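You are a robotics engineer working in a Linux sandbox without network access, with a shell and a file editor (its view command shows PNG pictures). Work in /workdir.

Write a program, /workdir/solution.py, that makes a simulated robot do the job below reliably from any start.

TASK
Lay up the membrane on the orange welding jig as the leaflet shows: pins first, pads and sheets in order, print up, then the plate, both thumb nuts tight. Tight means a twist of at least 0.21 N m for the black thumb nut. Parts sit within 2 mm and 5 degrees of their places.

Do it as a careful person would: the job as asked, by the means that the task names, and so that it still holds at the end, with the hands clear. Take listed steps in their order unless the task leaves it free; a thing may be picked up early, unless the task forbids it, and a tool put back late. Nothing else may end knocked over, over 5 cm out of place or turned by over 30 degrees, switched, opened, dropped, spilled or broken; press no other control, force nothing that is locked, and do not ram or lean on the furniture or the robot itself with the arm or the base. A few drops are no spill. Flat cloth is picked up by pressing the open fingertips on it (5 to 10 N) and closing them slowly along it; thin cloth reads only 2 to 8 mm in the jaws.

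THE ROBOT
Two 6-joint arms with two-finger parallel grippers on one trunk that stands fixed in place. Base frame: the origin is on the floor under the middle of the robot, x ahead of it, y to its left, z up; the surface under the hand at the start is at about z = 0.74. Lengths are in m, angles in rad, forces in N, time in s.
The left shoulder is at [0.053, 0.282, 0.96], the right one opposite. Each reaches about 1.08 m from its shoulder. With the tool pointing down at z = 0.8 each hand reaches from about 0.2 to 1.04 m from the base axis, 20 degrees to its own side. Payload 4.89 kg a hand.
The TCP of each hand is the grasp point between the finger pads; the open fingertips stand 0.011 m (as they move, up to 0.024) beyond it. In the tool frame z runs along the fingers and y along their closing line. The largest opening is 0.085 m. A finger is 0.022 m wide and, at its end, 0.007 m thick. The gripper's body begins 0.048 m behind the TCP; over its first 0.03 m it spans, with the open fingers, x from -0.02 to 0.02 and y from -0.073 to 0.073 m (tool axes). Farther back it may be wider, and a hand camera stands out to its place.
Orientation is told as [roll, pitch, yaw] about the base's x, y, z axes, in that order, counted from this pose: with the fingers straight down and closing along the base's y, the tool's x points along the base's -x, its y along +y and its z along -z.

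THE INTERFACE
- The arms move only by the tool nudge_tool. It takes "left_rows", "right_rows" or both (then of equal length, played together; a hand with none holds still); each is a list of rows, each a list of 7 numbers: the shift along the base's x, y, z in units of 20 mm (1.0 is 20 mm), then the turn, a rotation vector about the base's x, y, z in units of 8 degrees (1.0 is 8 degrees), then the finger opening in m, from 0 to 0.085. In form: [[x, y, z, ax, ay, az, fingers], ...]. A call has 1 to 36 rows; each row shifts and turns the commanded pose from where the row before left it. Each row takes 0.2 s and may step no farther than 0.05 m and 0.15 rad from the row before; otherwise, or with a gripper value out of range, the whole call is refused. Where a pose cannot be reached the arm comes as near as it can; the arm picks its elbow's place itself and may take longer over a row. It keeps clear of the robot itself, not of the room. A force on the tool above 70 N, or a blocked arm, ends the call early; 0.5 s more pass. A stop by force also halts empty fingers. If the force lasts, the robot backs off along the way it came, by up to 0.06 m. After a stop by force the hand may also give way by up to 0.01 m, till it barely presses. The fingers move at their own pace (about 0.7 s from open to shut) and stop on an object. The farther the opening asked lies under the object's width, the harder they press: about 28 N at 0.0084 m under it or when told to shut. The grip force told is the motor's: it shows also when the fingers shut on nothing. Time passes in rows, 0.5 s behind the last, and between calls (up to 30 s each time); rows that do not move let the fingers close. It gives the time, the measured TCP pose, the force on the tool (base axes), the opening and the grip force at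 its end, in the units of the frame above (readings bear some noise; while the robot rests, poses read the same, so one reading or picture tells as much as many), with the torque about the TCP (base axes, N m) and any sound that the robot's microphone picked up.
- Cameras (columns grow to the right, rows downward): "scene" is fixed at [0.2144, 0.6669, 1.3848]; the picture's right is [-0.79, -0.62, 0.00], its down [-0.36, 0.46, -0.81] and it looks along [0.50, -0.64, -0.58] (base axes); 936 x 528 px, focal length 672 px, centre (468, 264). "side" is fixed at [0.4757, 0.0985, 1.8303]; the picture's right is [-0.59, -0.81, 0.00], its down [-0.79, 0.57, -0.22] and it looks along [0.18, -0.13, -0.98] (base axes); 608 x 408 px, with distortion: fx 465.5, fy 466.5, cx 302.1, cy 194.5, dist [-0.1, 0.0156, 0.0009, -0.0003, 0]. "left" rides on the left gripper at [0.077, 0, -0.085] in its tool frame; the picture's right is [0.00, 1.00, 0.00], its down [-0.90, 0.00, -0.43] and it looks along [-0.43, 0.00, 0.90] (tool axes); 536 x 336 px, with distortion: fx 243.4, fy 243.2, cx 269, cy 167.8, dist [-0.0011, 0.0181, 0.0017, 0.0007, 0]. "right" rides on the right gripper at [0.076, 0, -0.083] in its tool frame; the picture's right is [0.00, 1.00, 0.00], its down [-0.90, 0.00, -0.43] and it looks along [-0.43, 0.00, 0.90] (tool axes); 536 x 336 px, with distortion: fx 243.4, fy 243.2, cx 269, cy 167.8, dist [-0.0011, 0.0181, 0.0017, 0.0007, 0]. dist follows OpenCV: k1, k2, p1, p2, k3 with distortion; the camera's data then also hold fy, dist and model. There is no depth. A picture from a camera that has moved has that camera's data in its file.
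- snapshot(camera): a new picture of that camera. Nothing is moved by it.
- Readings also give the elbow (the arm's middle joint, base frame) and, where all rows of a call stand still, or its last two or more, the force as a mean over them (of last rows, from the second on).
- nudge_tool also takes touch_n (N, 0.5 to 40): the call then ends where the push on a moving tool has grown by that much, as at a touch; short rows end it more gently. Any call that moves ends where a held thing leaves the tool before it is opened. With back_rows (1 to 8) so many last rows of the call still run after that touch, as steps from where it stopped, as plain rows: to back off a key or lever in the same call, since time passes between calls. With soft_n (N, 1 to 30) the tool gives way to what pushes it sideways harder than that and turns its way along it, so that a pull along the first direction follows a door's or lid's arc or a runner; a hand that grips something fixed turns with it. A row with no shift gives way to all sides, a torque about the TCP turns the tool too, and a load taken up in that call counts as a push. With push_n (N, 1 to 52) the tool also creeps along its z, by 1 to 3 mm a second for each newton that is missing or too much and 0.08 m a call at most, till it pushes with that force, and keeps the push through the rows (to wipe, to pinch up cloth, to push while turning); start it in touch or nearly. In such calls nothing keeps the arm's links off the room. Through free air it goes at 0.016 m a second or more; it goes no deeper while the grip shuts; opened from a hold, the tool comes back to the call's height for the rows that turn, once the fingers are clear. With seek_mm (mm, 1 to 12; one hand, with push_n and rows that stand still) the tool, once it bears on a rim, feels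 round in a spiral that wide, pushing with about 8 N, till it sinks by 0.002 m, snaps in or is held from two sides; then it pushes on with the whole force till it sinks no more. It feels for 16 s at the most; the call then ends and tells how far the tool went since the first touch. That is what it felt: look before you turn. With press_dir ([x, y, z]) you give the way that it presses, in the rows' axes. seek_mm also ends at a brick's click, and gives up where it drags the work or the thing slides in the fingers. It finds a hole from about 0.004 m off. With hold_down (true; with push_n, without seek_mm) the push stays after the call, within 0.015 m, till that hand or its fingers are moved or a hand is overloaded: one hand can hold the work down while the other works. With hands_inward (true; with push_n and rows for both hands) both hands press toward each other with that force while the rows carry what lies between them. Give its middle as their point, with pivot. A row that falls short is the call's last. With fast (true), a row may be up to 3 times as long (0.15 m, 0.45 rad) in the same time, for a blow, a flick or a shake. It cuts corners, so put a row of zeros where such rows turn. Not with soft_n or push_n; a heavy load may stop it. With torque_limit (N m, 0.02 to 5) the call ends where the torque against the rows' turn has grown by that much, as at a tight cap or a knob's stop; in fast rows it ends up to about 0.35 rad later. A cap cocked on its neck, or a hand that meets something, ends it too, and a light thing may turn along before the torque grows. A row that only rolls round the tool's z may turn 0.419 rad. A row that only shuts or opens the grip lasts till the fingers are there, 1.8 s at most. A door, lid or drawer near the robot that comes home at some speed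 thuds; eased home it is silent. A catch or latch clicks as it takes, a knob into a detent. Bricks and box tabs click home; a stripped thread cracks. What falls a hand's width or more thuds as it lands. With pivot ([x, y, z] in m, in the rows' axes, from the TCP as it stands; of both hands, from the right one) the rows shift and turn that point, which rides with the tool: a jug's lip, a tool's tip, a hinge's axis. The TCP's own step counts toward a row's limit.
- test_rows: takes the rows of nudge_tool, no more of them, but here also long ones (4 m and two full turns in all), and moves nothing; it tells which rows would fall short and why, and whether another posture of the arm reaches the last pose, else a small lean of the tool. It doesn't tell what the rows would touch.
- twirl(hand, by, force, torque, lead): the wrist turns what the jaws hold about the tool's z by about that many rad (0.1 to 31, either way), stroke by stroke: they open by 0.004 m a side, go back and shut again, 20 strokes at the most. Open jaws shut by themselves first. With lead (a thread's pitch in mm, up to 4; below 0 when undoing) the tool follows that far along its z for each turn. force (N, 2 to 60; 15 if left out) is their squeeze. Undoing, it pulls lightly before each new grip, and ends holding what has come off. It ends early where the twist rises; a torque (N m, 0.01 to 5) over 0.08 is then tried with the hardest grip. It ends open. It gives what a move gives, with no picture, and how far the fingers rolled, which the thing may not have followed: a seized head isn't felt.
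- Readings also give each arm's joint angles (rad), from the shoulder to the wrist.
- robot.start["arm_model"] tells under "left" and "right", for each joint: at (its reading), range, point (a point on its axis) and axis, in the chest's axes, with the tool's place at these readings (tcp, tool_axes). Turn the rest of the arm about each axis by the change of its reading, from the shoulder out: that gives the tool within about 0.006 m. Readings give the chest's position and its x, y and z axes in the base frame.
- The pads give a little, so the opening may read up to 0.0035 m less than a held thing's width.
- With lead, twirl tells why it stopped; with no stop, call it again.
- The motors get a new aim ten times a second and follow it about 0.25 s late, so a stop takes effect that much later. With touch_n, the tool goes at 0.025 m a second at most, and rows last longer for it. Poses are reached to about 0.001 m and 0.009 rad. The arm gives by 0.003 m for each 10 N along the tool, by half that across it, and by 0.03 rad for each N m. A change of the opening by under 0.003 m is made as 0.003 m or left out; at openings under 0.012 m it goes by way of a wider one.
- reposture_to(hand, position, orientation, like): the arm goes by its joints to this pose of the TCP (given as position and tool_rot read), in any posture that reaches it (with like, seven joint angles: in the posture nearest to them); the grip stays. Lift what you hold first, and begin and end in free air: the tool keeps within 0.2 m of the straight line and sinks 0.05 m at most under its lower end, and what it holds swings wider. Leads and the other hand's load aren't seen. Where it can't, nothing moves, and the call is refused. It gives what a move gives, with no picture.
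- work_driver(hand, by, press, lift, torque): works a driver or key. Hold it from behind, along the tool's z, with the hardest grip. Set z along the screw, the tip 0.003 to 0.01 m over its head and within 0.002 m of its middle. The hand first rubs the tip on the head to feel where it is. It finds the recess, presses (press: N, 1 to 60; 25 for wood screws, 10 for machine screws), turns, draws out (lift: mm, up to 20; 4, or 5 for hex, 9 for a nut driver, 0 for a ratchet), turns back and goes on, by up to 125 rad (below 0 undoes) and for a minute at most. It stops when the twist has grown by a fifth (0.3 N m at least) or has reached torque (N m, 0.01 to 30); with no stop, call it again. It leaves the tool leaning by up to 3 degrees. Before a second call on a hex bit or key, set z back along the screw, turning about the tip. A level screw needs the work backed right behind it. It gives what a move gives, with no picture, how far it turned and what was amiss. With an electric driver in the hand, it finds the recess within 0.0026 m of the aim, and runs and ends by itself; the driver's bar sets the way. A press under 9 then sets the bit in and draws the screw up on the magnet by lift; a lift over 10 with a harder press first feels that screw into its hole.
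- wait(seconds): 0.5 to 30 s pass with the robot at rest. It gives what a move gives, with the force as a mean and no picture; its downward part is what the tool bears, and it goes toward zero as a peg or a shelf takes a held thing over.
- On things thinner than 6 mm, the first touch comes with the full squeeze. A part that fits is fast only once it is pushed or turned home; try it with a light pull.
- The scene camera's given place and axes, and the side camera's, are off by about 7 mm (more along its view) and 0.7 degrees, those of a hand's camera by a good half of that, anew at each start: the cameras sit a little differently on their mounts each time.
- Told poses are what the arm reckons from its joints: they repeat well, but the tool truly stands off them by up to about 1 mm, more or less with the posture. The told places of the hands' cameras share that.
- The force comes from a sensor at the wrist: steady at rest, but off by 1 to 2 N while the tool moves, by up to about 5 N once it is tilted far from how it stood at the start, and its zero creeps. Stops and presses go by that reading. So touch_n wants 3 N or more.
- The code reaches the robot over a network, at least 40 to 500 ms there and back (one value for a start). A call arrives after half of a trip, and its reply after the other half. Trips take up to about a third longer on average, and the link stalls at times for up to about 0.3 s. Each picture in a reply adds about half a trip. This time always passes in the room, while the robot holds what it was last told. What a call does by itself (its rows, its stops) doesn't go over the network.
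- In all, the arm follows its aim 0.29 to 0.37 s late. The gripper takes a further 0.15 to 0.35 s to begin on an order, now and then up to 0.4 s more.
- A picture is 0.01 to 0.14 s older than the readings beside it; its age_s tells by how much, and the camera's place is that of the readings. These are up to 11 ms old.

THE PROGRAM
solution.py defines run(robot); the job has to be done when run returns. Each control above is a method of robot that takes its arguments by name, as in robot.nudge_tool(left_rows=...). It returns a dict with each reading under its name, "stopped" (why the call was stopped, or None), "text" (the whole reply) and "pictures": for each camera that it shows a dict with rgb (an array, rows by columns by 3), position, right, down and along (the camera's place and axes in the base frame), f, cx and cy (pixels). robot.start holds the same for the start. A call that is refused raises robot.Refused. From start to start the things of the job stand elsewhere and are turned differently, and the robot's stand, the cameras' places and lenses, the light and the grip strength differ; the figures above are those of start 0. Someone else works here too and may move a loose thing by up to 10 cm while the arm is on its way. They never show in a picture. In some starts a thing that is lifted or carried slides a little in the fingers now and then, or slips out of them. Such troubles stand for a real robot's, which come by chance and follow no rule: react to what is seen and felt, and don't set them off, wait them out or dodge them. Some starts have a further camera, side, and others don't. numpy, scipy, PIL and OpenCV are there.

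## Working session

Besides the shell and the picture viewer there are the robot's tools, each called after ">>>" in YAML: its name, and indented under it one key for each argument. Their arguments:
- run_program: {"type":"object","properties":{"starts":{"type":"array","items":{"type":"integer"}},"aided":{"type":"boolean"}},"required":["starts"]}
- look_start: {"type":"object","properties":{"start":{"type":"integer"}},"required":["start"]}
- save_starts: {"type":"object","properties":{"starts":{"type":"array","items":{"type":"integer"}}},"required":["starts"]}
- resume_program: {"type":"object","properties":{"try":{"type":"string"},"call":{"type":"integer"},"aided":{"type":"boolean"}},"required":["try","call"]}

Start 0 reads:
time_s: 0.0
left_position: [0.6825, 0.2542, 1.0454]
left_tool_rot: [0.0, 0.0, 0.0]
left_wrist_force: [0.0, 0.0, 0.0]
left_wrist_torque: [0.0, 0.0, 0.0]
left_gripper_width: 0.0853
left_gripper_force: 0.0
left_joint angles: [0.051, 0.347, 0.0, 1.408, 1.756, 1.571, 0.051]
left_elbow: [0.2041, 0.4058, 1.3601]
right_position: [0.6082, -0.2145, 1.0182]
right_tool_rot: [0.0, 0.0, -0.002]
right_wrist_force: [0.0, 0.0, 0.0]
right_wrist_torque: [0.0, 0.0, 0.0]
right_gripper_width: 0.0853
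right_gripper_force: 0.1
right_joint angles: [0.127, 0.225, 0.0, 1.641, 1.866, 1.571, 0.129]
right_elbow: [0.1529, -0.401, 1.3741]
chest position: [0.0002, -0.0001, 0.96]
chest axes: [[1.0, -0.0002, 0.0], [0.0002, 1.0, 0.0], [0.0, 0.0, 1.0]]
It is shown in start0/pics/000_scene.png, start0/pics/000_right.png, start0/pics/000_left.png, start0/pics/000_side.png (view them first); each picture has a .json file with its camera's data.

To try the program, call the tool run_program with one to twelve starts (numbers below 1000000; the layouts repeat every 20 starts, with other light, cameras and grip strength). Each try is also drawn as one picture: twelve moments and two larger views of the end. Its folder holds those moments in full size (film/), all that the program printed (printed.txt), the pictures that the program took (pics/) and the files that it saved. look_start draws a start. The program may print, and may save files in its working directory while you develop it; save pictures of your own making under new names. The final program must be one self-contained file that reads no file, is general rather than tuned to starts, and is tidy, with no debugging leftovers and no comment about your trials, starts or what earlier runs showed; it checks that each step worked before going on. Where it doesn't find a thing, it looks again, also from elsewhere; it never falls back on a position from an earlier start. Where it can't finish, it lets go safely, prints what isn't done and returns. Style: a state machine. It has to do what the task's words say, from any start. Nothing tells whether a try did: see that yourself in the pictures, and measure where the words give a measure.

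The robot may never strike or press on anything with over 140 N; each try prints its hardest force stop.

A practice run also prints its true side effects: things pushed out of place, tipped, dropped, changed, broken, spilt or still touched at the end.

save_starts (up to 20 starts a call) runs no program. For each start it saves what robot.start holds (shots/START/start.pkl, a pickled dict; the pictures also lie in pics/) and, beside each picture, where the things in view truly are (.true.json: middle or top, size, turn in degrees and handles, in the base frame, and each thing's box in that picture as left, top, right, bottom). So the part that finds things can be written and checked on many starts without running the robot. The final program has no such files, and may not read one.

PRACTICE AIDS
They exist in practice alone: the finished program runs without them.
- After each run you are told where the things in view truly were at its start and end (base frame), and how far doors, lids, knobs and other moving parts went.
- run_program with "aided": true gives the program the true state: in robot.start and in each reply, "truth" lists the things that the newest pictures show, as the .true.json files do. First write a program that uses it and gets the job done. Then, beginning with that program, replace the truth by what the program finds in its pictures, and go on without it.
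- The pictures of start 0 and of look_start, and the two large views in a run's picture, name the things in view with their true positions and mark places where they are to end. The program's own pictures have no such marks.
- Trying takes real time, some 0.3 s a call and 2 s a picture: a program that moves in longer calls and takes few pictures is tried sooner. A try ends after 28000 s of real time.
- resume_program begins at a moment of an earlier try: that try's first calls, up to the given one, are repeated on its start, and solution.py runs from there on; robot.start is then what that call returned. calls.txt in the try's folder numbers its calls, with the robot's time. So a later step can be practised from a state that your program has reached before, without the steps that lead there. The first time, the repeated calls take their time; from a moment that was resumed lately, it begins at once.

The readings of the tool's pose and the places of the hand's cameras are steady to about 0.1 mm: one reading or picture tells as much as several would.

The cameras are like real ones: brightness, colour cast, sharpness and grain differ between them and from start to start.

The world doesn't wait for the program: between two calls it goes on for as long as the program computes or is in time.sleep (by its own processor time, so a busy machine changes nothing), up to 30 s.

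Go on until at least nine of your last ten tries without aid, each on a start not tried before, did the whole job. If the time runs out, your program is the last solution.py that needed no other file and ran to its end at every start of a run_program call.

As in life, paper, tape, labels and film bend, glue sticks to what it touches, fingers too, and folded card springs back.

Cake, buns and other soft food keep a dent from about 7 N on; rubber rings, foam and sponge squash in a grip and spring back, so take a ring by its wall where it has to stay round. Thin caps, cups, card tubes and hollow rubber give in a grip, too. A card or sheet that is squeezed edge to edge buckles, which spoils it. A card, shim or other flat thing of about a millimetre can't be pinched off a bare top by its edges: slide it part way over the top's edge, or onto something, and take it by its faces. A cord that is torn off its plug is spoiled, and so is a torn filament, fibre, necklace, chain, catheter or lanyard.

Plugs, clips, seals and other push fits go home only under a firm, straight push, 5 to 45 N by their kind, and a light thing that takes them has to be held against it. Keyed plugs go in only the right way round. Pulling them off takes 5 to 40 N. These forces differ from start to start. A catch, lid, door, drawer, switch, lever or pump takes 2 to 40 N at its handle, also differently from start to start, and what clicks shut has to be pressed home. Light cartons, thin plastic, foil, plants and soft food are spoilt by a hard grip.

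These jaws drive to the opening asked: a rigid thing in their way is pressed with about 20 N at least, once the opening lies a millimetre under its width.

```bash
cd /workdir; ls -laR . | head -60; for f in start0/pics/*.json; do echo $f; cat $f; echo; done; nproc; free -g; python3 -c "import cv2, scipy, numpy; print(cv2.__version__, scipy.__version__, numpy.__version__)"
```

```text
.:
total 16
drwxr-xr-x  4 agent agent 4096 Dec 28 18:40 .
drwxr-xr-x 22 root  root  4096 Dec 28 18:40 ..
drwxr-xr-x  2 agent agent 4096 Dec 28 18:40 pics
drwxr-xr-x  3 agent agent 4096 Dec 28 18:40 start0

./pics:
total 8
drwxr-xr-x 2 agent agent 4096 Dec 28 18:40 .
drwxr-xr-x 4 agent agent 4096 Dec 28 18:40 ..

./start0:
total 12
drwxr-xr-x 3 agent agent 4096 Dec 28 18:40 .
drwxr-xr-x 4 agent agent 4096 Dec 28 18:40 ..
drwxr-xr-x 2 agent agent 4096 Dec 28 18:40 pics

./start0/pics:
total 1584
drwxr-xr-x 2 agent agent   4096 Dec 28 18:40 .
drwxr-xr-x 3 agent agent   4096 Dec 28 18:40 ..
-rw-r--r-- 1 agent agent    271 Jan  1  1970 000_left.json
-rw-r--r-- 1 agent agent 250559 Jan  1  1970 000_left.png
-rw-r--r-- 1 agent agent    273 Jan  1  1970 000_right.json
-rw-r--r-- 1 agent agent 224424 Jan  1  1970 000_right.png
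-rw-r--r-- 1 agent agent    198 Jan  1  1970 000_scene.json
-rw-r--r-- 1 agent agent 724195 Jan  1  1970 000_scene.png
-rw-r--r-- 1 agent agent    275 Jan  1  1970 000_side.json
-rw-r--r-- 1 agent agent 392845 Jan  1  1970 000_side.png
start0/pics/000_left.json
{"position": [0.6052, 0.2535, 1.13], "right": [-0.0019, 1.0, 0.0011], "down": [0.9026, 0.0012, 0.4305], "along": [0.4305, 0.0018, -0.9025], "f": 243.4, "cx": 269.0, "cy": 167.8, "fy": 243.2, "dist": [-0.0011, 0.0181, 0.0017, 0.0007, 0], "model": "radial", "age_s": 0.091}
start0/pics/000_right.json
{"position": [0.5328, -0.215, 1.1009], "right": [-0.0005, 1.0, 0.0013], "down": [0.9029, -0.0001, 0.4299], "along": [0.4299, 0.0014, -0.9029], "f": 243.4, "cx": 269.0, "cy": 167.8, "fy": 243.2, "dist": [-0.0011, 0.0181, 0.0017, 0.0007, 0], "model": "radial", "age_s": 0.08}
start0/pics/000_scene.json
{"position": [0.2144, 0.6669, 1.3848], "right": [-0.7858, -0.6185, 0.0], "down": [-0.359, 0.4561, -0.8143], "along": [0.5036, -0.6399, -0.5805], "f": 671.8, "cx": 468.0, "cy": 264.0, "age_s": 0.078}
start0/pics/000_side.json
{"position": [0.4757, 0.0985, 1.8303], "right": [-0.5869, -0.8097, 0.0], "down": [-0.7904, 0.5729, -0.2171], "along": [0.1758, -0.1274, -0.9761], "f": 465.5, "cx": 302.1, "cy": 194.5, "fy": 466.5, "dist": [-0.1, 0.0156, 0.0009, -0.0003, 0], "model": "radial", "age_s": 0.072}
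2
               total        used        free      shared  buff/cache   available
Mem:               3           0           3           0           0           3
Swap:              0           0           0
4.12.0 1.16.1 2.3.5
```

View /workdir/start0/pics/000_scene.png

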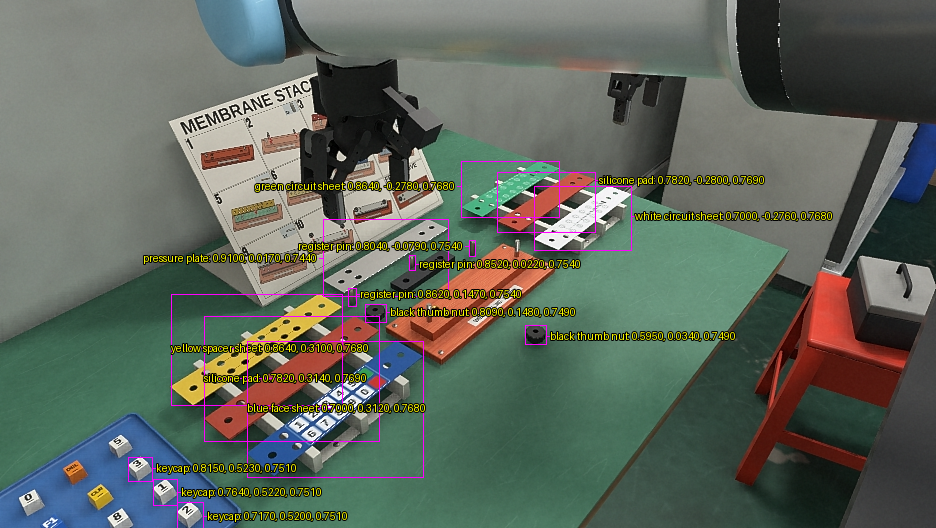

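View /workdir/start0/pics/000_right.png

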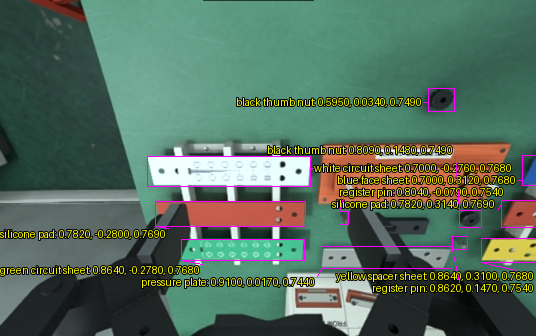

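View /workdir/start0/pics/000_left.png

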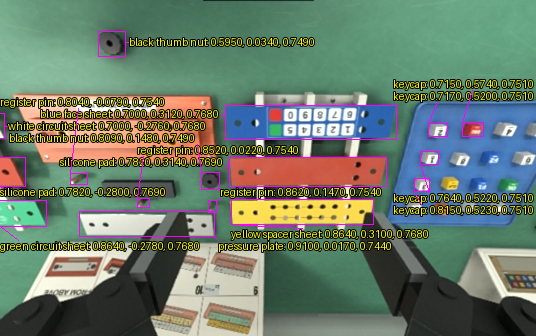

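View /workdir/start0/pics/000_side.png

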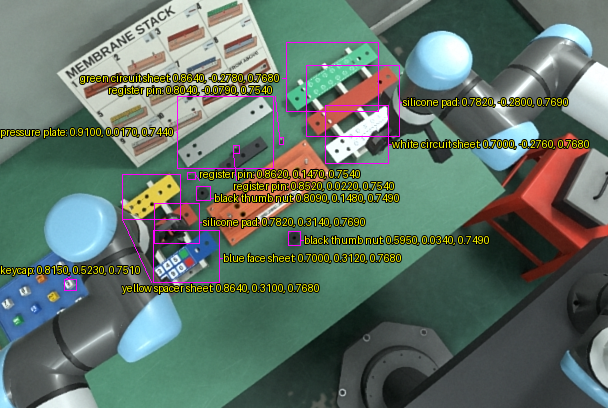

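>>> save_starts:
  starts: [0,1,2,3,4,5,6,7,8,9,10,11,12,13,14,15,16,17,18,19]

```text
shots/0: start.pkl, pics/000_scene.true.json, pics/000_right.true.json, pics/000_left.true.json, pics/000_side.true.json
shots/1: start.pkl, pics/000_scene.true.json, pics/000_right.true.json, pics/000_left.true.json, pics/000_side.true.json
shots/2: start.pkl, pics/000_scene.true.json, pics/000_right.true.json, pics/000_left.true.json, pics/000_side.true.json
shots/3: start.pkl, pics/000_scene.true.json, pics/000_right.true.json, pics/000_left.true.json, pics/000_side.true.json
shots/4: start.pkl, pics/000_scene.true.json, pics/000_right.true.json, pics/000_left.true.json, pics/000_side.true.json
shots/5: start.pkl, pics/000_scene.true.json, pics/000_right.true.json, pics/000_left.true.json, pics/000_side.true.json
shots/6: start.pkl, pics/000_scene.true.json, pics/000_right.true.json, pics/000_left.true.json, pics/000_side.true.json
shots/7: start.pkl, pics/000_scene.true.json, pics/000_right.true.json, pics/000_left.true.json, pics/000_side.true.json
shots/8: start.pkl, pics/000_scene.true.json, pics/000_right.true.json, pics/000_left.true.json, pics/000_side.true.json
shots/9: start.pkl, pics/000_scene.true.json, pics/000_right.true.json, pics/000_left.true.json, pics/000_side.true.json
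shots/10: start.pkl, pics/000_scene.true.json, pics/000_right.true.json, pics/000_left.true.json, pics/000_side.true.json
shots/11: start.pkl, pics/000_scene.true.json, pics/000_right.true.json, pics/000_left.true.json, pics/000_side.true.json
shots/12: start.pkl, pics/000_scene.true.json, pics/000_right.true.json, pics/000_left.true.json, pics/000_side.true.json
shots/13: start.pkl, pics/000_scene.true.json, pics/000_right.true.json, pics/000_left.true.json, pics/000_side.true.json
shots/14: start.pkl, pics/000_scene.true.json, pics/000_right.true.json, pics/000_left.true.json, pics/000_side.true.json
shots/15: start.pkl, pics/000_scene.true.json, pics/000_right.true.json, pics/000_left.true.json, pics/000_side.true.json
shots/16: start.pkl, pics/000_scene.true.json, pics/000_right.true.json, pics/000_left.true.json, pics/000_side.true.json
shots/17: start.pkl, pics/000_scene.true.json, pics/000_right.true.json, pics/000_left.true.json, pics/000_side.true.json
shots/18: start.pkl, pics/000_scene.true.json, pics/000_right.true.json, pics/000_left.true.json, pics/000_side.true.json
shots/19: start.pkl, pics/000_scene.true.json, pics/000_right.true.json, pics/000_left.true.json, pics/000_side.true.json
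```

```bash
cd /workdir; ls shots/0 shots/0/pics; cat shots/0/pics/000_scene.true.json | python3 -m json.tool | head -150; python3 -c "
import pickle
d=pickle.load(open('shots/0/start.pkl','rb'))
for k,v in d.items():
    if k=='pictures':
        for c,p in v.items(): print(c,{a:(b.shape if a=='rgb' else b) for a,b in p.items()})
    else: print(k,v)
"
```

```text
shots/0:
pics
start.pkl

shots/0/pics:
000_left.json
000_left.png
000_left.true.json
000_right.json
000_right.png
000_right.true.json
000_scene.json
000_scene.png
000_scene.true.json
000_side.json
000_side.png
000_side.true.json
{
    "time_s": 0.0,
    "things": [
        {
            "name": "silicone pad",
            "centre": [
                0.782,
                0.314,
                0.769
            ],
            "size": [
                0.25,
                0.05,
                0.003
            ],
            "yaw": -89.0,
            "tilt": 0,
            "foot_top_z": [
                0.768,
                0.771
            ],
            "box": [
                204,
                316,
                379,
                441
            ]
        },
        {
            "name": "green circuit sheet",
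            "centre": [
                0.864,
                -0.278,
                0.768
            ],
            "size": [
                0.25,
                0.05,
                0.001
            ],
            "yaw": -91.0,
            "tilt": 0,
            "foot_top_z": [
                0.768,
                0.769
            ],
            "box": [
                461,
                161,
                559,
                217
            ]
        },
        {
            "name": "yellow spacer sheet",
            "centre": [
                0.864,
                0.31,
                0.768
            ],
            "size": [
                0.25,
                0.05,
                0.001
            ],
            "yaw": -89.0,
            "tilt": 0,
            "foot_top_z": [
                0.768,
                0.769
            ],
            "box": [
                171,
                294,
                342,
                405
            ]
        },
        {
            "name": "white circuit sheet",
            "centre": [
                0.7,
                -0.276,
                0.768
            ],
            "size": [
                0.25,
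                0.05,
                0.001
            ],
            "yaw": -91.0,
            "tilt": 0,
            "foot_top_z": [
                0.768,
                0.769
            ],
            "box": [
                534,
                186,
                631,
                250
            ]
        },
        {
            "name": "blue face sheet",
            "centre": [
                0.7,
                0.312,
                0.768
            ],
            "size": [
                0.25,
                0.05,
                0.001
            ],
            "yaw": -89.0,
            "tilt": 0,
            "foot_top_z": [
                0.768,
                0.769
            ],
            "box": [
                247,
                341,
                423,
                477
            ]
        },
        {
            "name": "silicone pad",
            "centre": [
                0.782,
                -0.28,
                0.769
            ],
            "size": [
                0.25,
                0.05,
                0.003
            ],
            "yaw": -91.0,
            "tilt": 0,
            "foot_top_z": [
                0.768,
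                0.771
            ],
            "box": [
                497,
                172,
                595,
stopped None
text time_s: 0.0
left_position: [0.6825, 0.2542, 1.0454]
left_tool_rot: [0.0, 0.0, 0.0]
left_wrist_force: [0.0, 0.0, 0.0]
left_wrist_torque: [0.0, 0.0, 0.0]
left_gripper_width: 0.0853
left_gripper_force: 0.0
left_joint angles: [0.051, 0.347, 0.0, 1.408, 1.756, 1.571, 0.051]
left_elbow: [0.2041, 0.4058, 1.3601]
right_position: [0.6082, -0.2145, 1.0182]
right_tool_rot: [0.0, 0.0, -0.002]
right_wrist_force: [0.0, 0.0, 0.0]
right_wrist_torque: [0.0, 0.0, 0.0]
right_gripper_width: 0.0853
right_gripper_force: 0.1
right_joint angles: [0.127, 0.225, 0.0, 1.641, 1.866, 1.571, 0.129]
right_elbow: [0.1529, -0.401, 1.3741]
chest position: [0.0002, -0.0001, 0.96]
chest axes: [[1.0, -0.0002, 0.0], [0.0002, 1.0, 0.0], [0.0, 0.0, 1.0]]
time_s 0.0
left_position [0.6825, 0.2542, 1.0454]
left_tool_rot [0.0, 0.0, 0.0]
left_wrist_force [0.0, 0.0, 0.0]
left_wrist_torque [0.0, 0.0, 0.0]
left_gripper_width 0.0853
left_gripper_force 0.0
left_joint angles [0.051, 0.347, 0.0, 1.408, 1.756, 1.571, 0.051]
left_elbow [0.2041, 0.4058, 1.3601]
right_position [0.6082, -0.2145, 1.0182]
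right_tool_rot [0.0, 0.0, -0.002]
right_wrist_force [0.0, 0.0, 0.0]
right_wrist_torque [0.0, 0.0, 0.0]
right_gripper_width 0.0853
right_gripper_force 0.1
right_joint angles [0.127, 0.225, 0.0, 1.641, 1.866, 1.571, 0.129]
right_elbow [0.1529, -0.401, 1.3741]
chest position [0.0002, -0.0001, 0.96]
chest axes [[1.0, -0.0002, 0.0], [0.0002, 1.0, 0.0], [0.0, 0.0, 1.0]]
scene {'position': array([0.2144, 0.6669, 1.3848]), 'right': array([-0.7858, -0.6185,  0.    ]), 'down': array([-0.359 ,  0.4561, -0.8143]), 'along': array([ 0.5036, -0.6399, -0.5805]), 'f': 671.8, 'cx': 468.0, 'cy': 264.0, 'age_s': 0.078, 'rgb': (528, 936, 3)}
right {'position': array([ 0.5328, -0.215 ,  1.1009]), 'right': array([-5.0e-04,  1.0e+00,  1.3e-03]), 'down': array([ 9.029e-01, -1.000e-04,  4.299e-01]), 'along': array([ 0.4299,  0.0014, -0.9029]), 'f': 243.4, 'cx': 269.0, 'cy': 167.8, 'fy': 243.2, 'dist': array([-0.0011,  0.0181,  0.0017,  0.0007,  0.    ]), 'model': 'radial', 'age_s': 0.08, 'rgb': (336, 536, 3)}
left {'position': array([0.6052, 0.2535, 1.13  ]), 'right': array([-0.0019,  1.    ,  0.0011]), 'down': array([0.9026, 0.0012, 0.4305]), 'along': array([ 0.4305,  0.0018, -0.9025]), 'f': 243.4, 'cx': 269.0, 'cy': 167.8, 'fy': 243.2, 'dist': array([-0.0011,  0.0181,  0.0017,  0.0007,  0.    ]), 'model': 'radial', 'age_s': 0.091, 'rgb': (336, 536, 3)}
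side {'position': array([0.4757, 0.0985, 1.8303]), 'right': array([-0.5869, -0.8097,  0.    ]), 'down': array([-0.7904,  0.5729, -0.2171]), 'along': array([ 0.1758, -0.1274, -0.9761]), 'f': 465.5, 'cx': 302.1, 'cy': 194.5, 'fy': 466.5, 'dist': array([-0.1   ,  0.0156,  0.0009, -0.0003,  0.    ]), 'model': 'radial', 'age_s': 0.072, 'rgb': (408, 608, 3)}
arm_model {'left': {'at': [0.05044, 0.3475, 0.0, 1.40883, 1.75632, 1.57097, 0.05079], 'range': [[-2.96706, 2.96706], [-1.65806, 1.95477], [0.0, 0.0], [0.03491, 2.86234], [-1.15192, 4.76475], [-2.96706, 2.96706], [-3.05433, 3.05433]], 'point': [[0.06, 0.42, 0.0], [0.053, 0.2822, 0.0], [0.053, 0.2822, 0.0], [0.2042, 0.4057, 0.3996], [0.589, 0.3862, 0.3274], [0.5826, 0.2594, 0.3274], [0.6824, 0.2544, 0.2274]], 'axis': [[0.0, 0.0, -1.0], [0.0505, 0.9987, 0.0], [0.0, 0.0, 0.0], [0.0505, 0.9987, 0.0], [-0.0505, -0.9987, 0.0], [0.9987, -0.0505, 0.0001], [-0.0001, -0.0002, 1.0]], 'slides': [False, False, False, False, False, False, False], 'tcp': [0.6825, 0.2544, 0.0853], 'tool_axes': [[-1.0, -0.0003, -0.0001], [-0.0003, 1.0, 0.0002], [0.0001, 0.0002, -1.0]]}, 'right': {'at': [0.12793, 0.22515, 0.0, 1.64113, 1.86576, 1.57027, 0.12863], 'range': [[-2.96706, 2.96706], [-1.65806, 1.95477], [0.0, 0.0], [0.03491, 2.86234], [-1.15192, 4.76475], [-2.96706, 2.96706], [-3.05433, 3.05433]], 'point': [[0.06, -0.42, 0.0], [0.0424, -0.2831, 0.0], [0.0424, -0.2831, 0.0], [0.1532, -0.401, 0.4143], [0.5252, -0.3531, 0.3001], [0.509, -0.2272, 0.3001], [0.6081, -0.2144, 0.2001]], 'axis': [[0.0, 0.0, 1.0], [-0.1275, 0.9918, 0.0], [0.0, 0.0, 0.0], [-0.1275, 0.9918, 0.0], [0.1275, -0.9918, 0.0], [-0.9918, -0.1275, 0.0005], [-0.0005, 0.0004, -1.0]], 'slides': [False, False, False, False, False, False, False], 'tcp': [0.608, -0.2143, 0.0581], 'tool_axes':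 [[-1.0, 0.0008, 0.0005], [0.0008, 1.0, 0.0004], [-0.0005, 0.0004, -1.0]]}}
```

View /workdir/shots/0/pics/000_scene.png

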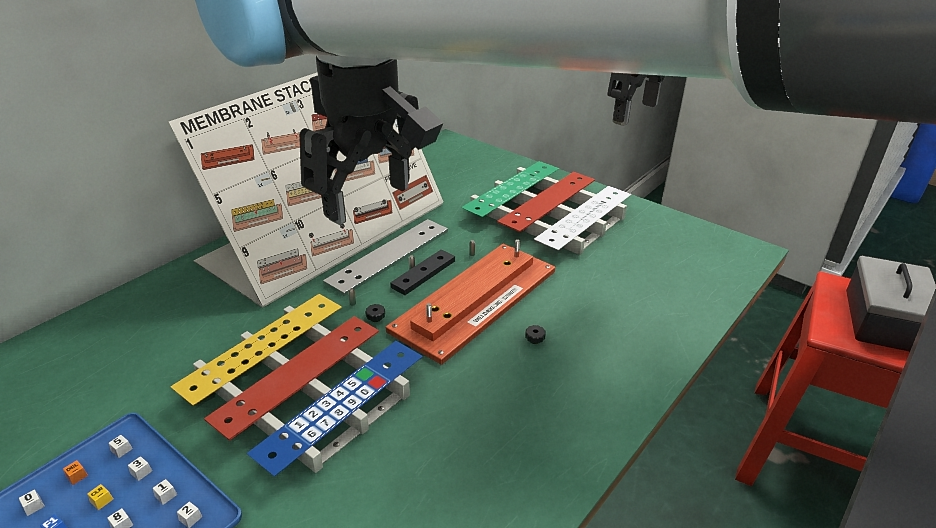

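```bash
cd /workdir; python3 -c "
import json,glob,pickle
for s in range(20):
    seen={}
    for f in sorted(glob.glob(f'shots/{s}/pics/*.true.json')):
        d=json.load(open(f))
        for t in d['things']:
            seen[(t['name'],tuple(t.get('centre',t.get('top',[0]))))]=t
        other={k:v for k,v in d.items() if k not in('things','time_s')}
        if other: print(other)
    st=pickle.load(open(f'shots/{s}/start.pkl','rb'))
    print('---',s,st['left_position'],st['right_position'],st['chest position'],st['chest axes'][0], list(st['pictures']))
    for k,t in sorted(seen.items()):
        if s>1 and 'keycap' in k[0]: continue
        if s<2: print({a:b for a,b in t.items() if a!='box'})
        else: print('  ',t['name'],t['centre'],t['yaw'],t['tilt'])
" > truth_all.txt; head -c 28000 truth_all.txt
```

```text
--- 0 [0.6825, 0.2542, 1.0454] [0.6082, -0.2145, 1.0182] [0.0002, -0.0001, 0.96] [1.0, -0.0002, 0.0] ['scene', 'right', 'left', 'side']
{'name': 'black thumb nut', 'centre': [0.595, 0.034, 0.749], 'size': [0.03, 0.03, 0.017], 'yaw': -117.0, 'tilt': 0, 'foot_top_z': [0.74, 0.757]}
{'name': 'black thumb nut', 'centre': [0.809, 0.148, 0.749], 'size': [0.03, 0.03, 0.017], 'yaw': 126.0, 'tilt': 0, 'foot_top_z': [0.74, 0.757]}
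{'name': 'blue face sheet', 'centre': [0.7, 0.312, 0.768], 'size': [0.25, 0.05, 0.001], 'yaw': -89.0, 'tilt': 0, 'foot_top_z': [0.768, 0.769]}
{'name': 'green circuit sheet', 'centre': [0.864, -0.278, 0.768], 'size': [0.25, 0.05, 0.001], 'yaw': -91.0, 'tilt': 0, 'foot_top_z': [0.768, 0.769]}
{'name': 'keycap', 'centre': [0.715, 0.574, 0.751], 'size': [0.018, 0.018, 0.015], 'yaw': -91.0, 'tilt': 0, 'foot_top_z': [0.744, 0.759]}
{'name': 'keycap', 'centre': [0.717, 0.52, 0.751], 'size': [0.018, 0.018, 0.015], 'yaw': -85.0, 'tilt': 0, 'foot_top_z': [0.744, 0.759]}
{'name': 'keycap', 'centre': [0.764, 0.522, 0.751], 'size': [0.018, 0.018, 0.015], 'yaw': -91.0, 'tilt': 0, 'foot_top_z': [0.744, 0.759]}
{'name': 'keycap', 'centre': [0.815, 0.523, 0.751], 'size': [0.018, 0.018, 0.015], 'yaw': -88.0, 'tilt': 0, 'foot_top_z': [0.744, 0.759]}
{'name': 'pressure plate', 'centre': [0.91, 0.017, 0.744], 'size': [0.25, 0.05, 0.008], 'yaw': -91.0, 'tilt': 0, 'foot_top_z': [0.74, 0.748]}
{'name': 'register pin', 'centre': [0.804, -0.079, 0.754], 'size': [0.01, 0.01, 0.029], 'yaw': 32.0, 'tilt': 0, 'foot_top_z': [0.74, 0.769]}
{'name': 'register pin', 'centre': [0.852, 0.022, 0.754], 'size': [0.01, 0.01, 0.029], 'yaw': 87.0, 'tilt': 0, 'foot_top_z': [0.74, 0.769]}
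{'name': 'register pin', 'centre': [0.862, 0.147, 0.754], 'size': [0.01, 0.01, 0.029], 'yaw': -52.0, 'tilt': 0, 'foot_top_z': [0.74, 0.769]}
{'name': 'silicone pad', 'centre': [0.782, -0.28, 0.769], 'size': [0.25, 0.05, 0.003], 'yaw': -91.0, 'tilt': 0, 'foot_top_z': [0.768, 0.771]}
{'name': 'silicone pad', 'centre': [0.782, 0.314, 0.769], 'size': [0.25, 0.05, 0.003], 'yaw': -89.0, 'tilt': 0, 'foot_top_z': [0.768, 0.771]}
{'name': 'white circuit sheet', 'centre': [0.7, -0.276, 0.768], 'size': [0.25, 0.05, 0.001], 'yaw': -91.0, 'tilt': 0, 'foot_top_z': [0.768, 0.769]}
{'name': 'yellow spacer sheet', 'centre': [0.864, 0.31, 0.768], 'size': [0.25, 0.05, 0.001], 'yaw': -89.0, 'tilt': 0, 'foot_top_z': [0.768, 0.769]}
--- 1 [0.621, 0.2787, 1.0294] [0.6165, -0.283, 1.0828] [-0.0, 0.0001, 0.9599] [1.0, -0.0002, 0.0] ['scene', 'right', 'left', 'side']
{'name': 'black thumb nut', 'centre': [0.399, -0.318, 0.749], 'size': [0.03, 0.03, 0.017], 'yaw': -126.0, 'tilt': 0, 'foot_top_z': [0.74, 0.757]}
{'name': 'black thumb nut', 'centre': [0.805, 0.235, 0.749], 'size': [0.03, 0.03, 0.017], 'yaw': 113.0, 'tilt': 0, 'foot_top_z': [0.74, 0.757]}
{'name': 'blue face sheet', 'centre': [0.55, 0.312, 0.768], 'size': [0.25, 0.05, 0.001], 'yaw': -89.0, 'tilt': 0, 'foot_top_z': [0.768, 0.769]}
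{'name': 'green circuit sheet', 'centre': [0.714, -0.278, 0.768], 'size': [0.25, 0.05, 0.001], 'yaw': -91.0, 'tilt': 0, 'foot_top_z': [0.768, 0.769]}
{'name': 'keycap', 'centre': [0.567, 0.52, 0.751], 'size': [0.018, 0.018, 0.015], 'yaw': -85.0, 'tilt': 0, 'foot_top_z': [0.744, 0.759]}
{'name': 'keycap', 'centre': [0.614, 0.522, 0.751], 'size': [0.018, 0.018, 0.015], 'yaw': -91.0, 'tilt': 0, 'foot_top_z': [0.744, 0.759]}
{'name': 'keycap', 'centre': [0.665, 0.523, 0.751], 'size': [0.018, 0.018, 0.015], 'yaw': -88.0, 'tilt': 0, 'foot_top_z': [0.744, 0.759]}
{'name': 'keycap', 'centre': [0.713, 0.521, 0.751], 'size': [0.018, 0.018, 0.015], 'yaw': -88.0, 'tilt': 0, 'foot_top_z': [0.744, 0.759]}
{'name': 'pressure plate', 'centre': [0.76, 0.015, 0.744], 'size': [0.25, 0.05, 0.008], 'yaw': -92.0, 'tilt': 0, 'foot_top_z': [0.74, 0.748]}
{'name': 'register pin', 'centre': [0.488, -0.024, 0.754], 'size': [0.01, 0.01, 0.029], 'yaw': -21.0, 'tilt': 0, 'foot_top_z': [0.74, 0.769]}
{'name': 'register pin', 'centre': [0.68, 0.059, 0.758], 'size': [0.01, 0.01, 0.029], 'yaw': -90.0, 'tilt': 0, 'foot_top_z': [0.744, 0.773]}
{'name': 'register pin', 'centre': [0.702, 0.025, 0.754], 'size': [0.01, 0.01, 0.029], 'yaw': 26.0, 'tilt': 0, 'foot_top_z': [0.74, 0.769]}
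{'name': 'silicone pad', 'centre': [0.632, -0.28, 0.769], 'size': [0.25, 0.05, 0.003], 'yaw': -91.0, 'tilt': 0, 'foot_top_z': [0.768, 0.771]}
{'name': 'silicone pad', 'centre': [0.632, 0.314, 0.769], 'size': [0.25, 0.05, 0.003], 'yaw': -89.0, 'tilt': 0, 'foot_top_z': [0.768, 0.771]}
{'name': 'white circuit sheet', 'centre': [0.55, -0.276, 0.768], 'size': [0.25, 0.05, 0.001], 'yaw': -91.0, 'tilt': 0, 'foot_top_z': [0.768, 0.769]}
{'name': 'yellow spacer sheet', 'centre': [0.714, 0.31, 0.768], 'size': [0.25, 0.05, 0.001], 'yaw': -89.0, 'tilt': 0, 'foot_top_z': [0.768, 0.769]}
--- 2 [0.6046, 0.2286, 1.0976] [0.5202, -0.208, 1.0339] [-0.0002, -0.0001, 0.96] [1.0, -0.0002, 0.0] ['scene', 'right', 'left', 'side']
   black thumb nut [0.696, 0.1, 0.749] -16.0 0
   black thumb nut [0.866, -0.348, 0.749] -119.0 0
   blue face sheet [0.6, 0.262, 0.768] -89.0 0
   green circuit sheet [0.764, -0.328, 0.768] -91.0 0
   pressure plate [0.795, -0.028, 0.744] -96.0 0
   register pin [0.702, 0.048, 0.754] -34.0 0
   register pin [0.73, -0.075, 0.758] -90.0 0
   register pin [0.73, -0.033, 0.758] -90.0 0
   silicone pad [0.682, -0.33, 0.769] -91.0 0
   silicone pad [0.682, 0.264, 0.769] -89.0 0
   white circuit sheet [0.6, -0.326, 0.768] -91.0 0
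   yellow spacer sheet [0.764, 0.26, 0.768] -89.0 0
--- 3 [0.5765, 0.1975, 1.0028] [0.6095, -0.224, 1.0525] [-0.0, 0.0, 0.96] [1.0, -0.0002, 0.0] ['scene', 'right', 'left', 'side']
   black thumb nut [0.628, -0.017, 0.749] -55.0 0
   black thumb nut [0.684, 0.133, 0.749] -27.0 0
   blue face sheet [0.75, 0.262, 0.768] -89.0 0
   green circuit sheet [0.914, -0.328, 0.768] -91.0 0
   pressure plate [0.942, -0.02, 0.744] -89.0 0
   register pin [0.646, 0.213, 0.754] -141.0 0
   register pin [0.838, -0.031, 0.754] 79.0 0
   register pin [0.88, -0.033, 0.758] -90.0 0
   silicone pad [0.832, -0.33, 0.769] -91.0 0
   silicone pad [0.832, 0.264, 0.769] -89.0 0
   white circuit sheet [0.75, -0.326, 0.768] -91.0 0
   yellow spacer sheet [0.914, 0.26, 0.768] -89.0 0
--- 4 [0.5159, 0.3175, 1.0707] [0.6365, -0.183, 1.0348] [0.0, -0.0001, 0.96] [1.0, -0.0002, 0.0] ['scene', 'right', 'left', 'side']
   black thumb nut [0.601, 0.299, 0.749] 160.0 0
   black thumb nut [0.907, -0.086, 0.749] -129.0 0
   blue face sheet [0.75, 0.362, 0.768] -89.0 0
   green circuit sheet [0.914, -0.228, 0.768] -91.0 0
   pressure plate [0.952, 0.087, 0.744] -93.0 0
   register pin [0.602, 0.221, 0.754] -94.0 0
   register pin [0.858, -0.033, 0.754] 120.0 0
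   register pin [0.88, 0.067, 0.758] -90.0 0
   silicone pad [0.832, -0.23, 0.769] -91.0 0
   silicone pad [0.832, 0.364, 0.769] -89.0 0
   white circuit sheet [0.75, -0.226, 0.768] -91.0 0
   yellow spacer sheet [0.914, 0.36, 0.768] -89.0 0
--- 5 [0.6618, 0.4096, 1.035] [0.5293, -0.1841, 1.0998] [0.0002, 0.0, 0.96] [1.0, -0.0002, 0.0] ['scene', 'right', 'left', 'side']
   black thumb nut [0.579, -0.139, 0.749] 151.0 0
   black thumb nut [1.097, 0.223, 0.749] 18.0 0
   blue face sheet [0.7, 0.362, 0.768] -89.0 0
   green circuit sheet [0.864, -0.228, 0.768] -91.0 0
   pressure plate [0.887, 0.054, 0.744] -84.0 0
   register pin [0.782, 0.084, 0.754] 83.0 0
   register pin [0.786, 0.029, 0.754] -56.0 0
   register pin [0.807, 0.182, 0.754] 176.0 0
   silicone pad [0.782, -0.23, 0.769] -91.0 0
   silicone pad [0.782, 0.364, 0.769] -89.0 0
   white circuit sheet [0.7, -0.226, 0.768] -91.0 0
   yellow spacer sheet [0.864, 0.36, 0.768] -89.0 0
--- 6 [0.6822, 0.2802, 1.0129] [0.5208, -0.3299, 1.0837] [-0.0, -0.0001, 0.9601] [1.0, 0.0, 0.0] ['scene', 'right', 'left', 'side']
   black thumb nut [0.815, -0.2, 0.749] 144.0 0
   black thumb nut [0.977, 0.14, 0.749] -12.0 0
   blue face sheet [0.75, 0.262, 0.768] -89.0 0
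   green circuit sheet [0.914, -0.328, 0.768] -91.0 0
   pressure plate [0.944, -0.076, 0.744] -96.0 0
   register pin [0.837, -0.147, 0.754] 35.0 0
   register pin [0.88, -0.033, 0.758] -90.0 0
   register pin [0.968, 0.098, 0.754] -165.0 0
   silicone pad [0.832, -0.33, 0.769] -91.0 0
   silicone pad [0.832, 0.264, 0.769] -89.0 0
   white circuit sheet [0.75, -0.326, 0.768] -91.0 0
   yellow spacer sheet [0.914, 0.26, 0.768] -89.0 0
--- 7 [0.5768, 0.2798, 1.0538] [0.5956, -0.2659, 1.0869] [0.0001, 0.0, 0.9599] [1.0, -0.0002, 0.0] ['scene', 'right', 'left', 'side']
   black thumb nut [0.485, 0.358, 0.749] -142.0 0
   black thumb nut [0.804, -0.067, 0.749] 179.0 0
   blue face sheet [0.65, 0.312, 0.768] -89.0 0
   green circuit sheet [0.814, -0.278, 0.768] -91.0 0
   pressure plate [0.86, 0.017, 0.744] -91.0 0
   register pin [0.766, -0.085, 0.754] 175.0 0
   register pin [0.78, 0.017, 0.758] -90.0 0
   register pin [0.797, 0.129, 0.754] 156.0 0
   silicone pad [0.732, -0.28, 0.769] -91.0 0
   silicone pad [0.732, 0.314, 0.769] -89.0 0
   white circuit sheet [0.65, -0.276, 0.768] -91.0 0
   yellow spacer sheet [0.814, 0.31, 0.768] -89.0 0
--- 8 [0.6709, 0.2612, 1.0427] [0.5797, -0.3413, 1.1077] [0.0002, -0.0, 0.9601] [1.0, -0.0002, 0.0] ['scene', 'right', 'left', 'side']
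   black thumb nut [0.486, -0.292, 0.749] -158.0 0
   black thumb nut [0.723, 0.097, 0.749] -99.0 0
   blue face sheet [0.6, 0.262, 0.768] -89.0 0
   green circuit sheet [0.764, -0.328, 0.768] -91.0 0
   pressure plate [0.79, -0.014, 0.744] -87.0 0
   register pin [0.693, 0.052, 0.745] 93.0 90
   register pin [0.73, -0.075, 0.758] -90.0 0
   register pin [0.73, -0.033, 0.758] -90.0 0
   silicone pad [0.682, -0.33, 0.769] -91.0 0
   silicone pad [0.682, 0.264, 0.769] -89.0 0
   white circuit sheet [0.6, -0.326, 0.768] -91.0 0
   yellow spacer sheet [0.764, 0.26, 0.768] -89.0 0
--- 9 [0.5794, 0.2685, 1.0295] [0.5699, -0.191, 1.0478] [-0.0001, -0.0002, 0.9601] [1.0, -0.0002, 0.0] ['scene', 'right', 'left', 'side']
   black thumb nut [0.636, 0.276, 0.749] -66.0 0
   black thumb nut [0.843, 0.013, 0.749] -12.0 0
   blue face sheet [0.75, 0.362, 0.768] -89.0 0
   green circuit sheet [0.914, -0.228, 0.768] -91.0 0
   pressure plate [0.947, 0.084, 0.744] -91.0 0
   register pin [0.833, 0.067, 0.754] -47.0 0
   register pin [0.88, 0.025, 0.758] -90.0 0
   register pin [0.89, 0.155, 0.754] 83.0 0
   silicone pad [0.832, -0.23, 0.769] -91.0 0
   silicone pad [0.832, 0.364, 0.769] -89.0 0
   white circuit sheet [0.75, -0.226, 0.768] -91.0 0
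   yellow spacer sheet [0.914, 0.36, 0.768] -89.0 0
--- 10 [0.5398, 0.2482, 1.0468] [0.662, -0.2496, 1.041] [0.0, -0.0001, 0.9601] [1.0, -0.0002, 0.0] ['scene', 'right', 'left', 'side']
   black thumb nut [0.842, -0.003, 0.749] 75.0 0
   black thumb nut [0.872, 0.232, 0.749] 83.0 0
   blue face sheet [0.75, 0.412, 0.768] -89.0 0
   green circuit sheet [0.914, -0.178, 0.768] -91.0 0
   pressure plate [0.94, 0.135, 0.744] -90.0 0
   register pin [0.831, 0.169, 0.754] -4.0 0
   register pin [0.837, 0.055, 0.754] 57.0 0
   register pin [0.843, 0.203, 0.745] 92.0 90
   silicone pad [0.832, -0.18, 0.769] -91.0 0
   silicone pad [0.832, 0.414, 0.769] -89.0 0
   white circuit sheet [0.75, -0.176, 0.768] -91.0 0
   yellow spacer sheet [0.914, 0.41, 0.768] -89.0 0
--- 11 [0.5242, 0.1997, 1.0621] [0.6652, -0.2908, 1.019] [0.0001, 0.0, 0.96] [1.0, -0.0002, 0.0] ['scene', 'right', 'left', 'side']
   black thumb nut [0.745, 0.064, 0.749] 159.0 0
   black thumb nut [0.86, -0.262, 0.749] -48.0 0
   blue face sheet [0.6, 0.262, 0.768] -89.0 0
   green circuit sheet [0.764, -0.328, 0.768] -91.0 0
   leaflet [0.961, -0.008, 0.873] -90.0 0
   pressure plate [0.819, -0.046, 0.744] -89.0 0
   register pin [0.707, -0.005, 0.754] 176.0 0
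   register pin [0.728, -0.171, 0.754] 133.0 0
   register pin [0.73, -0.033, 0.758] -90.0 0
   silicone pad [0.682, -0.33, 0.769] -91.0 0
   silicone pad [0.682, 0.264, 0.769] -89.0 0
   white circuit sheet [0.6, -0.326, 0.768] -91.0 0
   yellow spacer sheet [0.764, 0.26, 0.768] -89.0 0
--- 12 [0.6242, 0.1852, 1.0981] [0.5861, -0.2094, 1.0351] [0.0, 0.0, 0.9601] [1.0, -0.0002, 0.0] ['scene', 'right', 'left', 'side']
   black thumb nut [0.488, 0.147, 0.749] 98.0 0
   black thumb nut [0.856, -0.26, 0.749] -121.0 0
   blue face sheet [0.6, 0.312, 0.768] -89.0 0
   green circuit sheet [0.764, -0.278, 0.768] -91.0 0
   pressure plate [0.8, 0.025, 0.744] -97.0 0
   register pin [0.431, 0.272, 0.754] -3.0 0
   register pin [0.73, 0.017, 0.758] -90.0 0
   register pin [0.844, -0.155, 0.754] 142.0 0
   silicone pad [0.682, -0.28, 0.769] -91.0 0
   silicone pad [0.682, 0.314, 0.769] -89.0 0
   white circuit sheet [0.6, -0.276, 0.768] -91.0 0
   yellow spacer sheet [0.764, 0.31, 0.768] -89.0 0
--- 13 [0.6013, 0.3352, 1.0428] [0.5195, -0.2111, 1.0221] [0.0001, 0.0, 0.9601] [1.0, -0.0002, 0.0] ['scene', 'right', 'left', 'side']
   black thumb nut [0.539, -0.184, 0.749] 33.0 0
   black thumb nut [0.566, 0.258, 0.749] -86.0 0
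   blue face sheet [0.65, 0.412, 0.768] -89.0 0
   green circuit sheet [0.814, -0.178, 0.768] -91.0 0
   pressure plate [0.85, 0.093, 0.744] -89.0 0
   register pin [0.499, 0.307, 0.754] 111.0 0
   register pin [0.511, -0.07, 0.754] -85.0 0
   register pin [0.78, 0.117, 0.758] -90.0 0
   silicone pad [0.732, -0.18, 0.769] -91.0 0
   silicone pad [0.732, 0.414, 0.769] -89.0 0
   white circuit sheet [0.65, -0.176, 0.768] -91.0 0
   yellow spacer sheet [0.814, 0.41, 0.768] -89.0 0
--- 14 [0.5922, 0.2279, 1.0691] [0.4785, -0.2921, 1.0923] [0.0, 0.0001, 0.9599] [1.0, -0.0002, 0.0] ['scene', 'right', 'left', 'side']
   black thumb nut [0.909, -0.324, 0.749] -80.0 0
   black thumb nut [0.931, 0.215, 0.749] 44.0 0
   blue face sheet [0.65, 0.262, 0.768] -89.0 0
   green circuit sheet [0.814, -0.328, 0.768] -91.0 0
   pressure plate [0.856, -0.101, 0.744] -89.0 0
   register pin [0.78, -0.033, 0.758] -90.0 0
   register pin [0.789, -0.153, 0.754] 159.0 0
   register pin [0.855, 0.053, 0.754] 121.0 0
   silicone pad [0.732, -0.33, 0.769] -91.0 0
   silicone pad [0.732, 0.264, 0.769] -89.0 0
   white circuit sheet [0.65, -0.326, 0.768] -91.0 0
   yellow spacer sheet [0.814, 0.26, 0.768] -89.0 0
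--- 15 [0.6337, 0.2746, 1.0853] [0.6113, -0.1611, 1.0257] [0.0, 0.0001, 0.9601] [1.0, -0.0002, 0.0] ['scene', 'right', 'left', 'side']
   black thumb nut [0.584, -0.021, 0.749] -18.0 0
   black thumb nut [0.959, 0.379, 0.749] -171.0 0
   blue face sheet [0.7, 0.362, 0.768] -89.0 0
   green circuit sheet [0.864, -0.228, 0.768] -91.0 0
   pressure plate [0.892, 0.069, 0.744] -88.0 0
   register pin [0.645, -0.098, 0.754] -112.0 0
   register pin [0.657, 0.196, 0.754] -70.0 0
   register pin [0.83, 0.067, 0.758] -90.0 0
   silicone pad [0.782, -0.23, 0.769] -91.0 0
   silicone pad [0.782, 0.364, 0.769] -89.0 0
   white circuit sheet [0.7, -0.226, 0.768] -91.0 0
   yellow spacer sheet [0.864, 0.36, 0.768] -89.0 0
--- 16 [0.6753, 0.4008, 1.0569] [0.5409, -0.1463, 1.0706] [0.0, 0.0, 0.9601] [1.0, -0.0002, 0.0] ['scene', 'right', 'left', 'side']
   black thumb nut [0.786, 0.014, 0.749] -79.0 0
   blue face sheet [0.65, 0.412, 0.768] -89.0 0
   green circuit sheet [0.814, -0.178, 0.768] -91.0 0
   pressure plate [0.86, 0.106, 0.744] -86.0 0
   register pin [0.775, 0.205, 0.754] 169.0 0
   register pin [0.78, 0.075, 0.758] -90.0 0
   register pin [0.78, 0.117, 0.758] -90.0 0
   silicone pad [0.732, -0.18, 0.769] -91.0 0
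   silicone pad [0.732, 0.414, 0.769] -89.0 0
   white circuit sheet [0.65, -0.176, 0.768] -91.0 0
   yellow spacer sheet [0.814, 0.41, 0.768] -89.0 0
--- 17 [0.5659, 0.2156, 1.0201] [0.5703, -0.2713, 1.0539] [-0.0001, -0.0001, 0.9601] [1.0, -0.0002, 0.0] ['scene', 'right', 'left', 'side']
   black thumb nut [0.495, -0.226, 0.749] 2.0 0
   black thumb nut [0.715, 0.055, 0.749] -72.0 0
   blue face sheet [0.6, 0.262, 0.768] -89.0 0
   green circuit sheet [0.764, -0.328, 0.768] -91.0 0
   pressure plate [0.804, -0.035, 0.744] -93.0 0
   register pin [0.73, -0.075, 0.758] -90.0 0
   register pin [0.73, -0.033, 0.758] -90.0 0
   register pin [0.73, 0.009, 0.758] -90.0 0
   silicone pad [0.682, -0.33, 0.769] -91.0 0
   silicone pad [0.682, 0.264, 0.769] -89.0 0
   white circuit sheet [0.6, -0.326, 0.768] -91.0 0
   yellow spacer sheet [0.764, 0.26, 0.768] -89.0 0
--- 18 [0.6166, 0.3187, 1.0792] [0.6315, -0.1528, 1.058] [0.0001, -0.0, 0.9601] [1.0, -0.0002, 0.0] ['scene', 'right', 'left', 'side']
   black thumb nut [0.478, 0.325, 0.749] 109.0 0
   black thumb nut [0.892, -0.106, 0.749] -78.0 0
   blue face sheet [0.65, 0.412, 0.768] -89.0 0
   green circuit sheet [0.814, -0.178, 0.768] -91.0 0
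   pressure plate [0.861, 0.122, 0.744] -87.0 0
   register pin [0.772, 0.189, 0.754] 138.0 0
   register pin [0.78, 0.117, 0.758] -90.0 0
   register pin [0.791, 0.024, 0.754] 57.0 0
   silicone pad [0.732, -0.18, 0.769] -91.0 0
   silicone pad [0.732, 0.414, 0.769] -89.0 0
   white circuit sheet [0.65, -0.176, 0.768] -91.0 0
   yellow spacer sheet [0.814, 0.41, 0.768] -89.0 0
--- 19 [0.524, 0.3023, 1.0606] [0.533, -0.1729, 1.0839] [-0.0, 0.0, 0.96] [1.0, 0.0, 0.0] ['scene', 'right', 'left', 'side']
   black thumb nut [0.84, 0.015, 0.749] -103.0 0
   black thumb nut [0.935, 0.308, 0.749] 92.0 0
   blue face sheet [0.7, 0.412, 0.768] -89.0 0
   green circuit sheet [0.864, -0.178, 0.768] -91.0 0
   pressure plate [0.92, 0.135, 0.744] -92.0 0
   register pin [0.785, 0.092, 0.754] 122.0 0
   register pin [0.82, 0.252, 0.754] 161.0 0
   register pin [0.83, 0.117, 0.758] -90.0 0
   silicone pad [0.782, -0.18, 0.769] -91.0 0
   silicone pad [0.782, 0.414, 0.769] -89.0 0
   white circuit sheet [0.7, -0.176, 0.768] -91.0 0
   yellow spacer sheet [0.864, 0.41, 0.768] -89.0 0
```

```bash
cd /workdir; mkdir -p tmp; python3 -c "
from PIL import Image
for g in range(4):
    W=Image.new('RGB',(936*2,528*3))
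    for i in range(5):
        s=g*5+i
        W.paste(Image.open(f'shots/{s}/pics/000_scene.png'),((i%2)*936,(i//2)*528))
    W.save(f'tmp/scenes{g}.jpg',quality=88)
"
```

```text
(no output)
```

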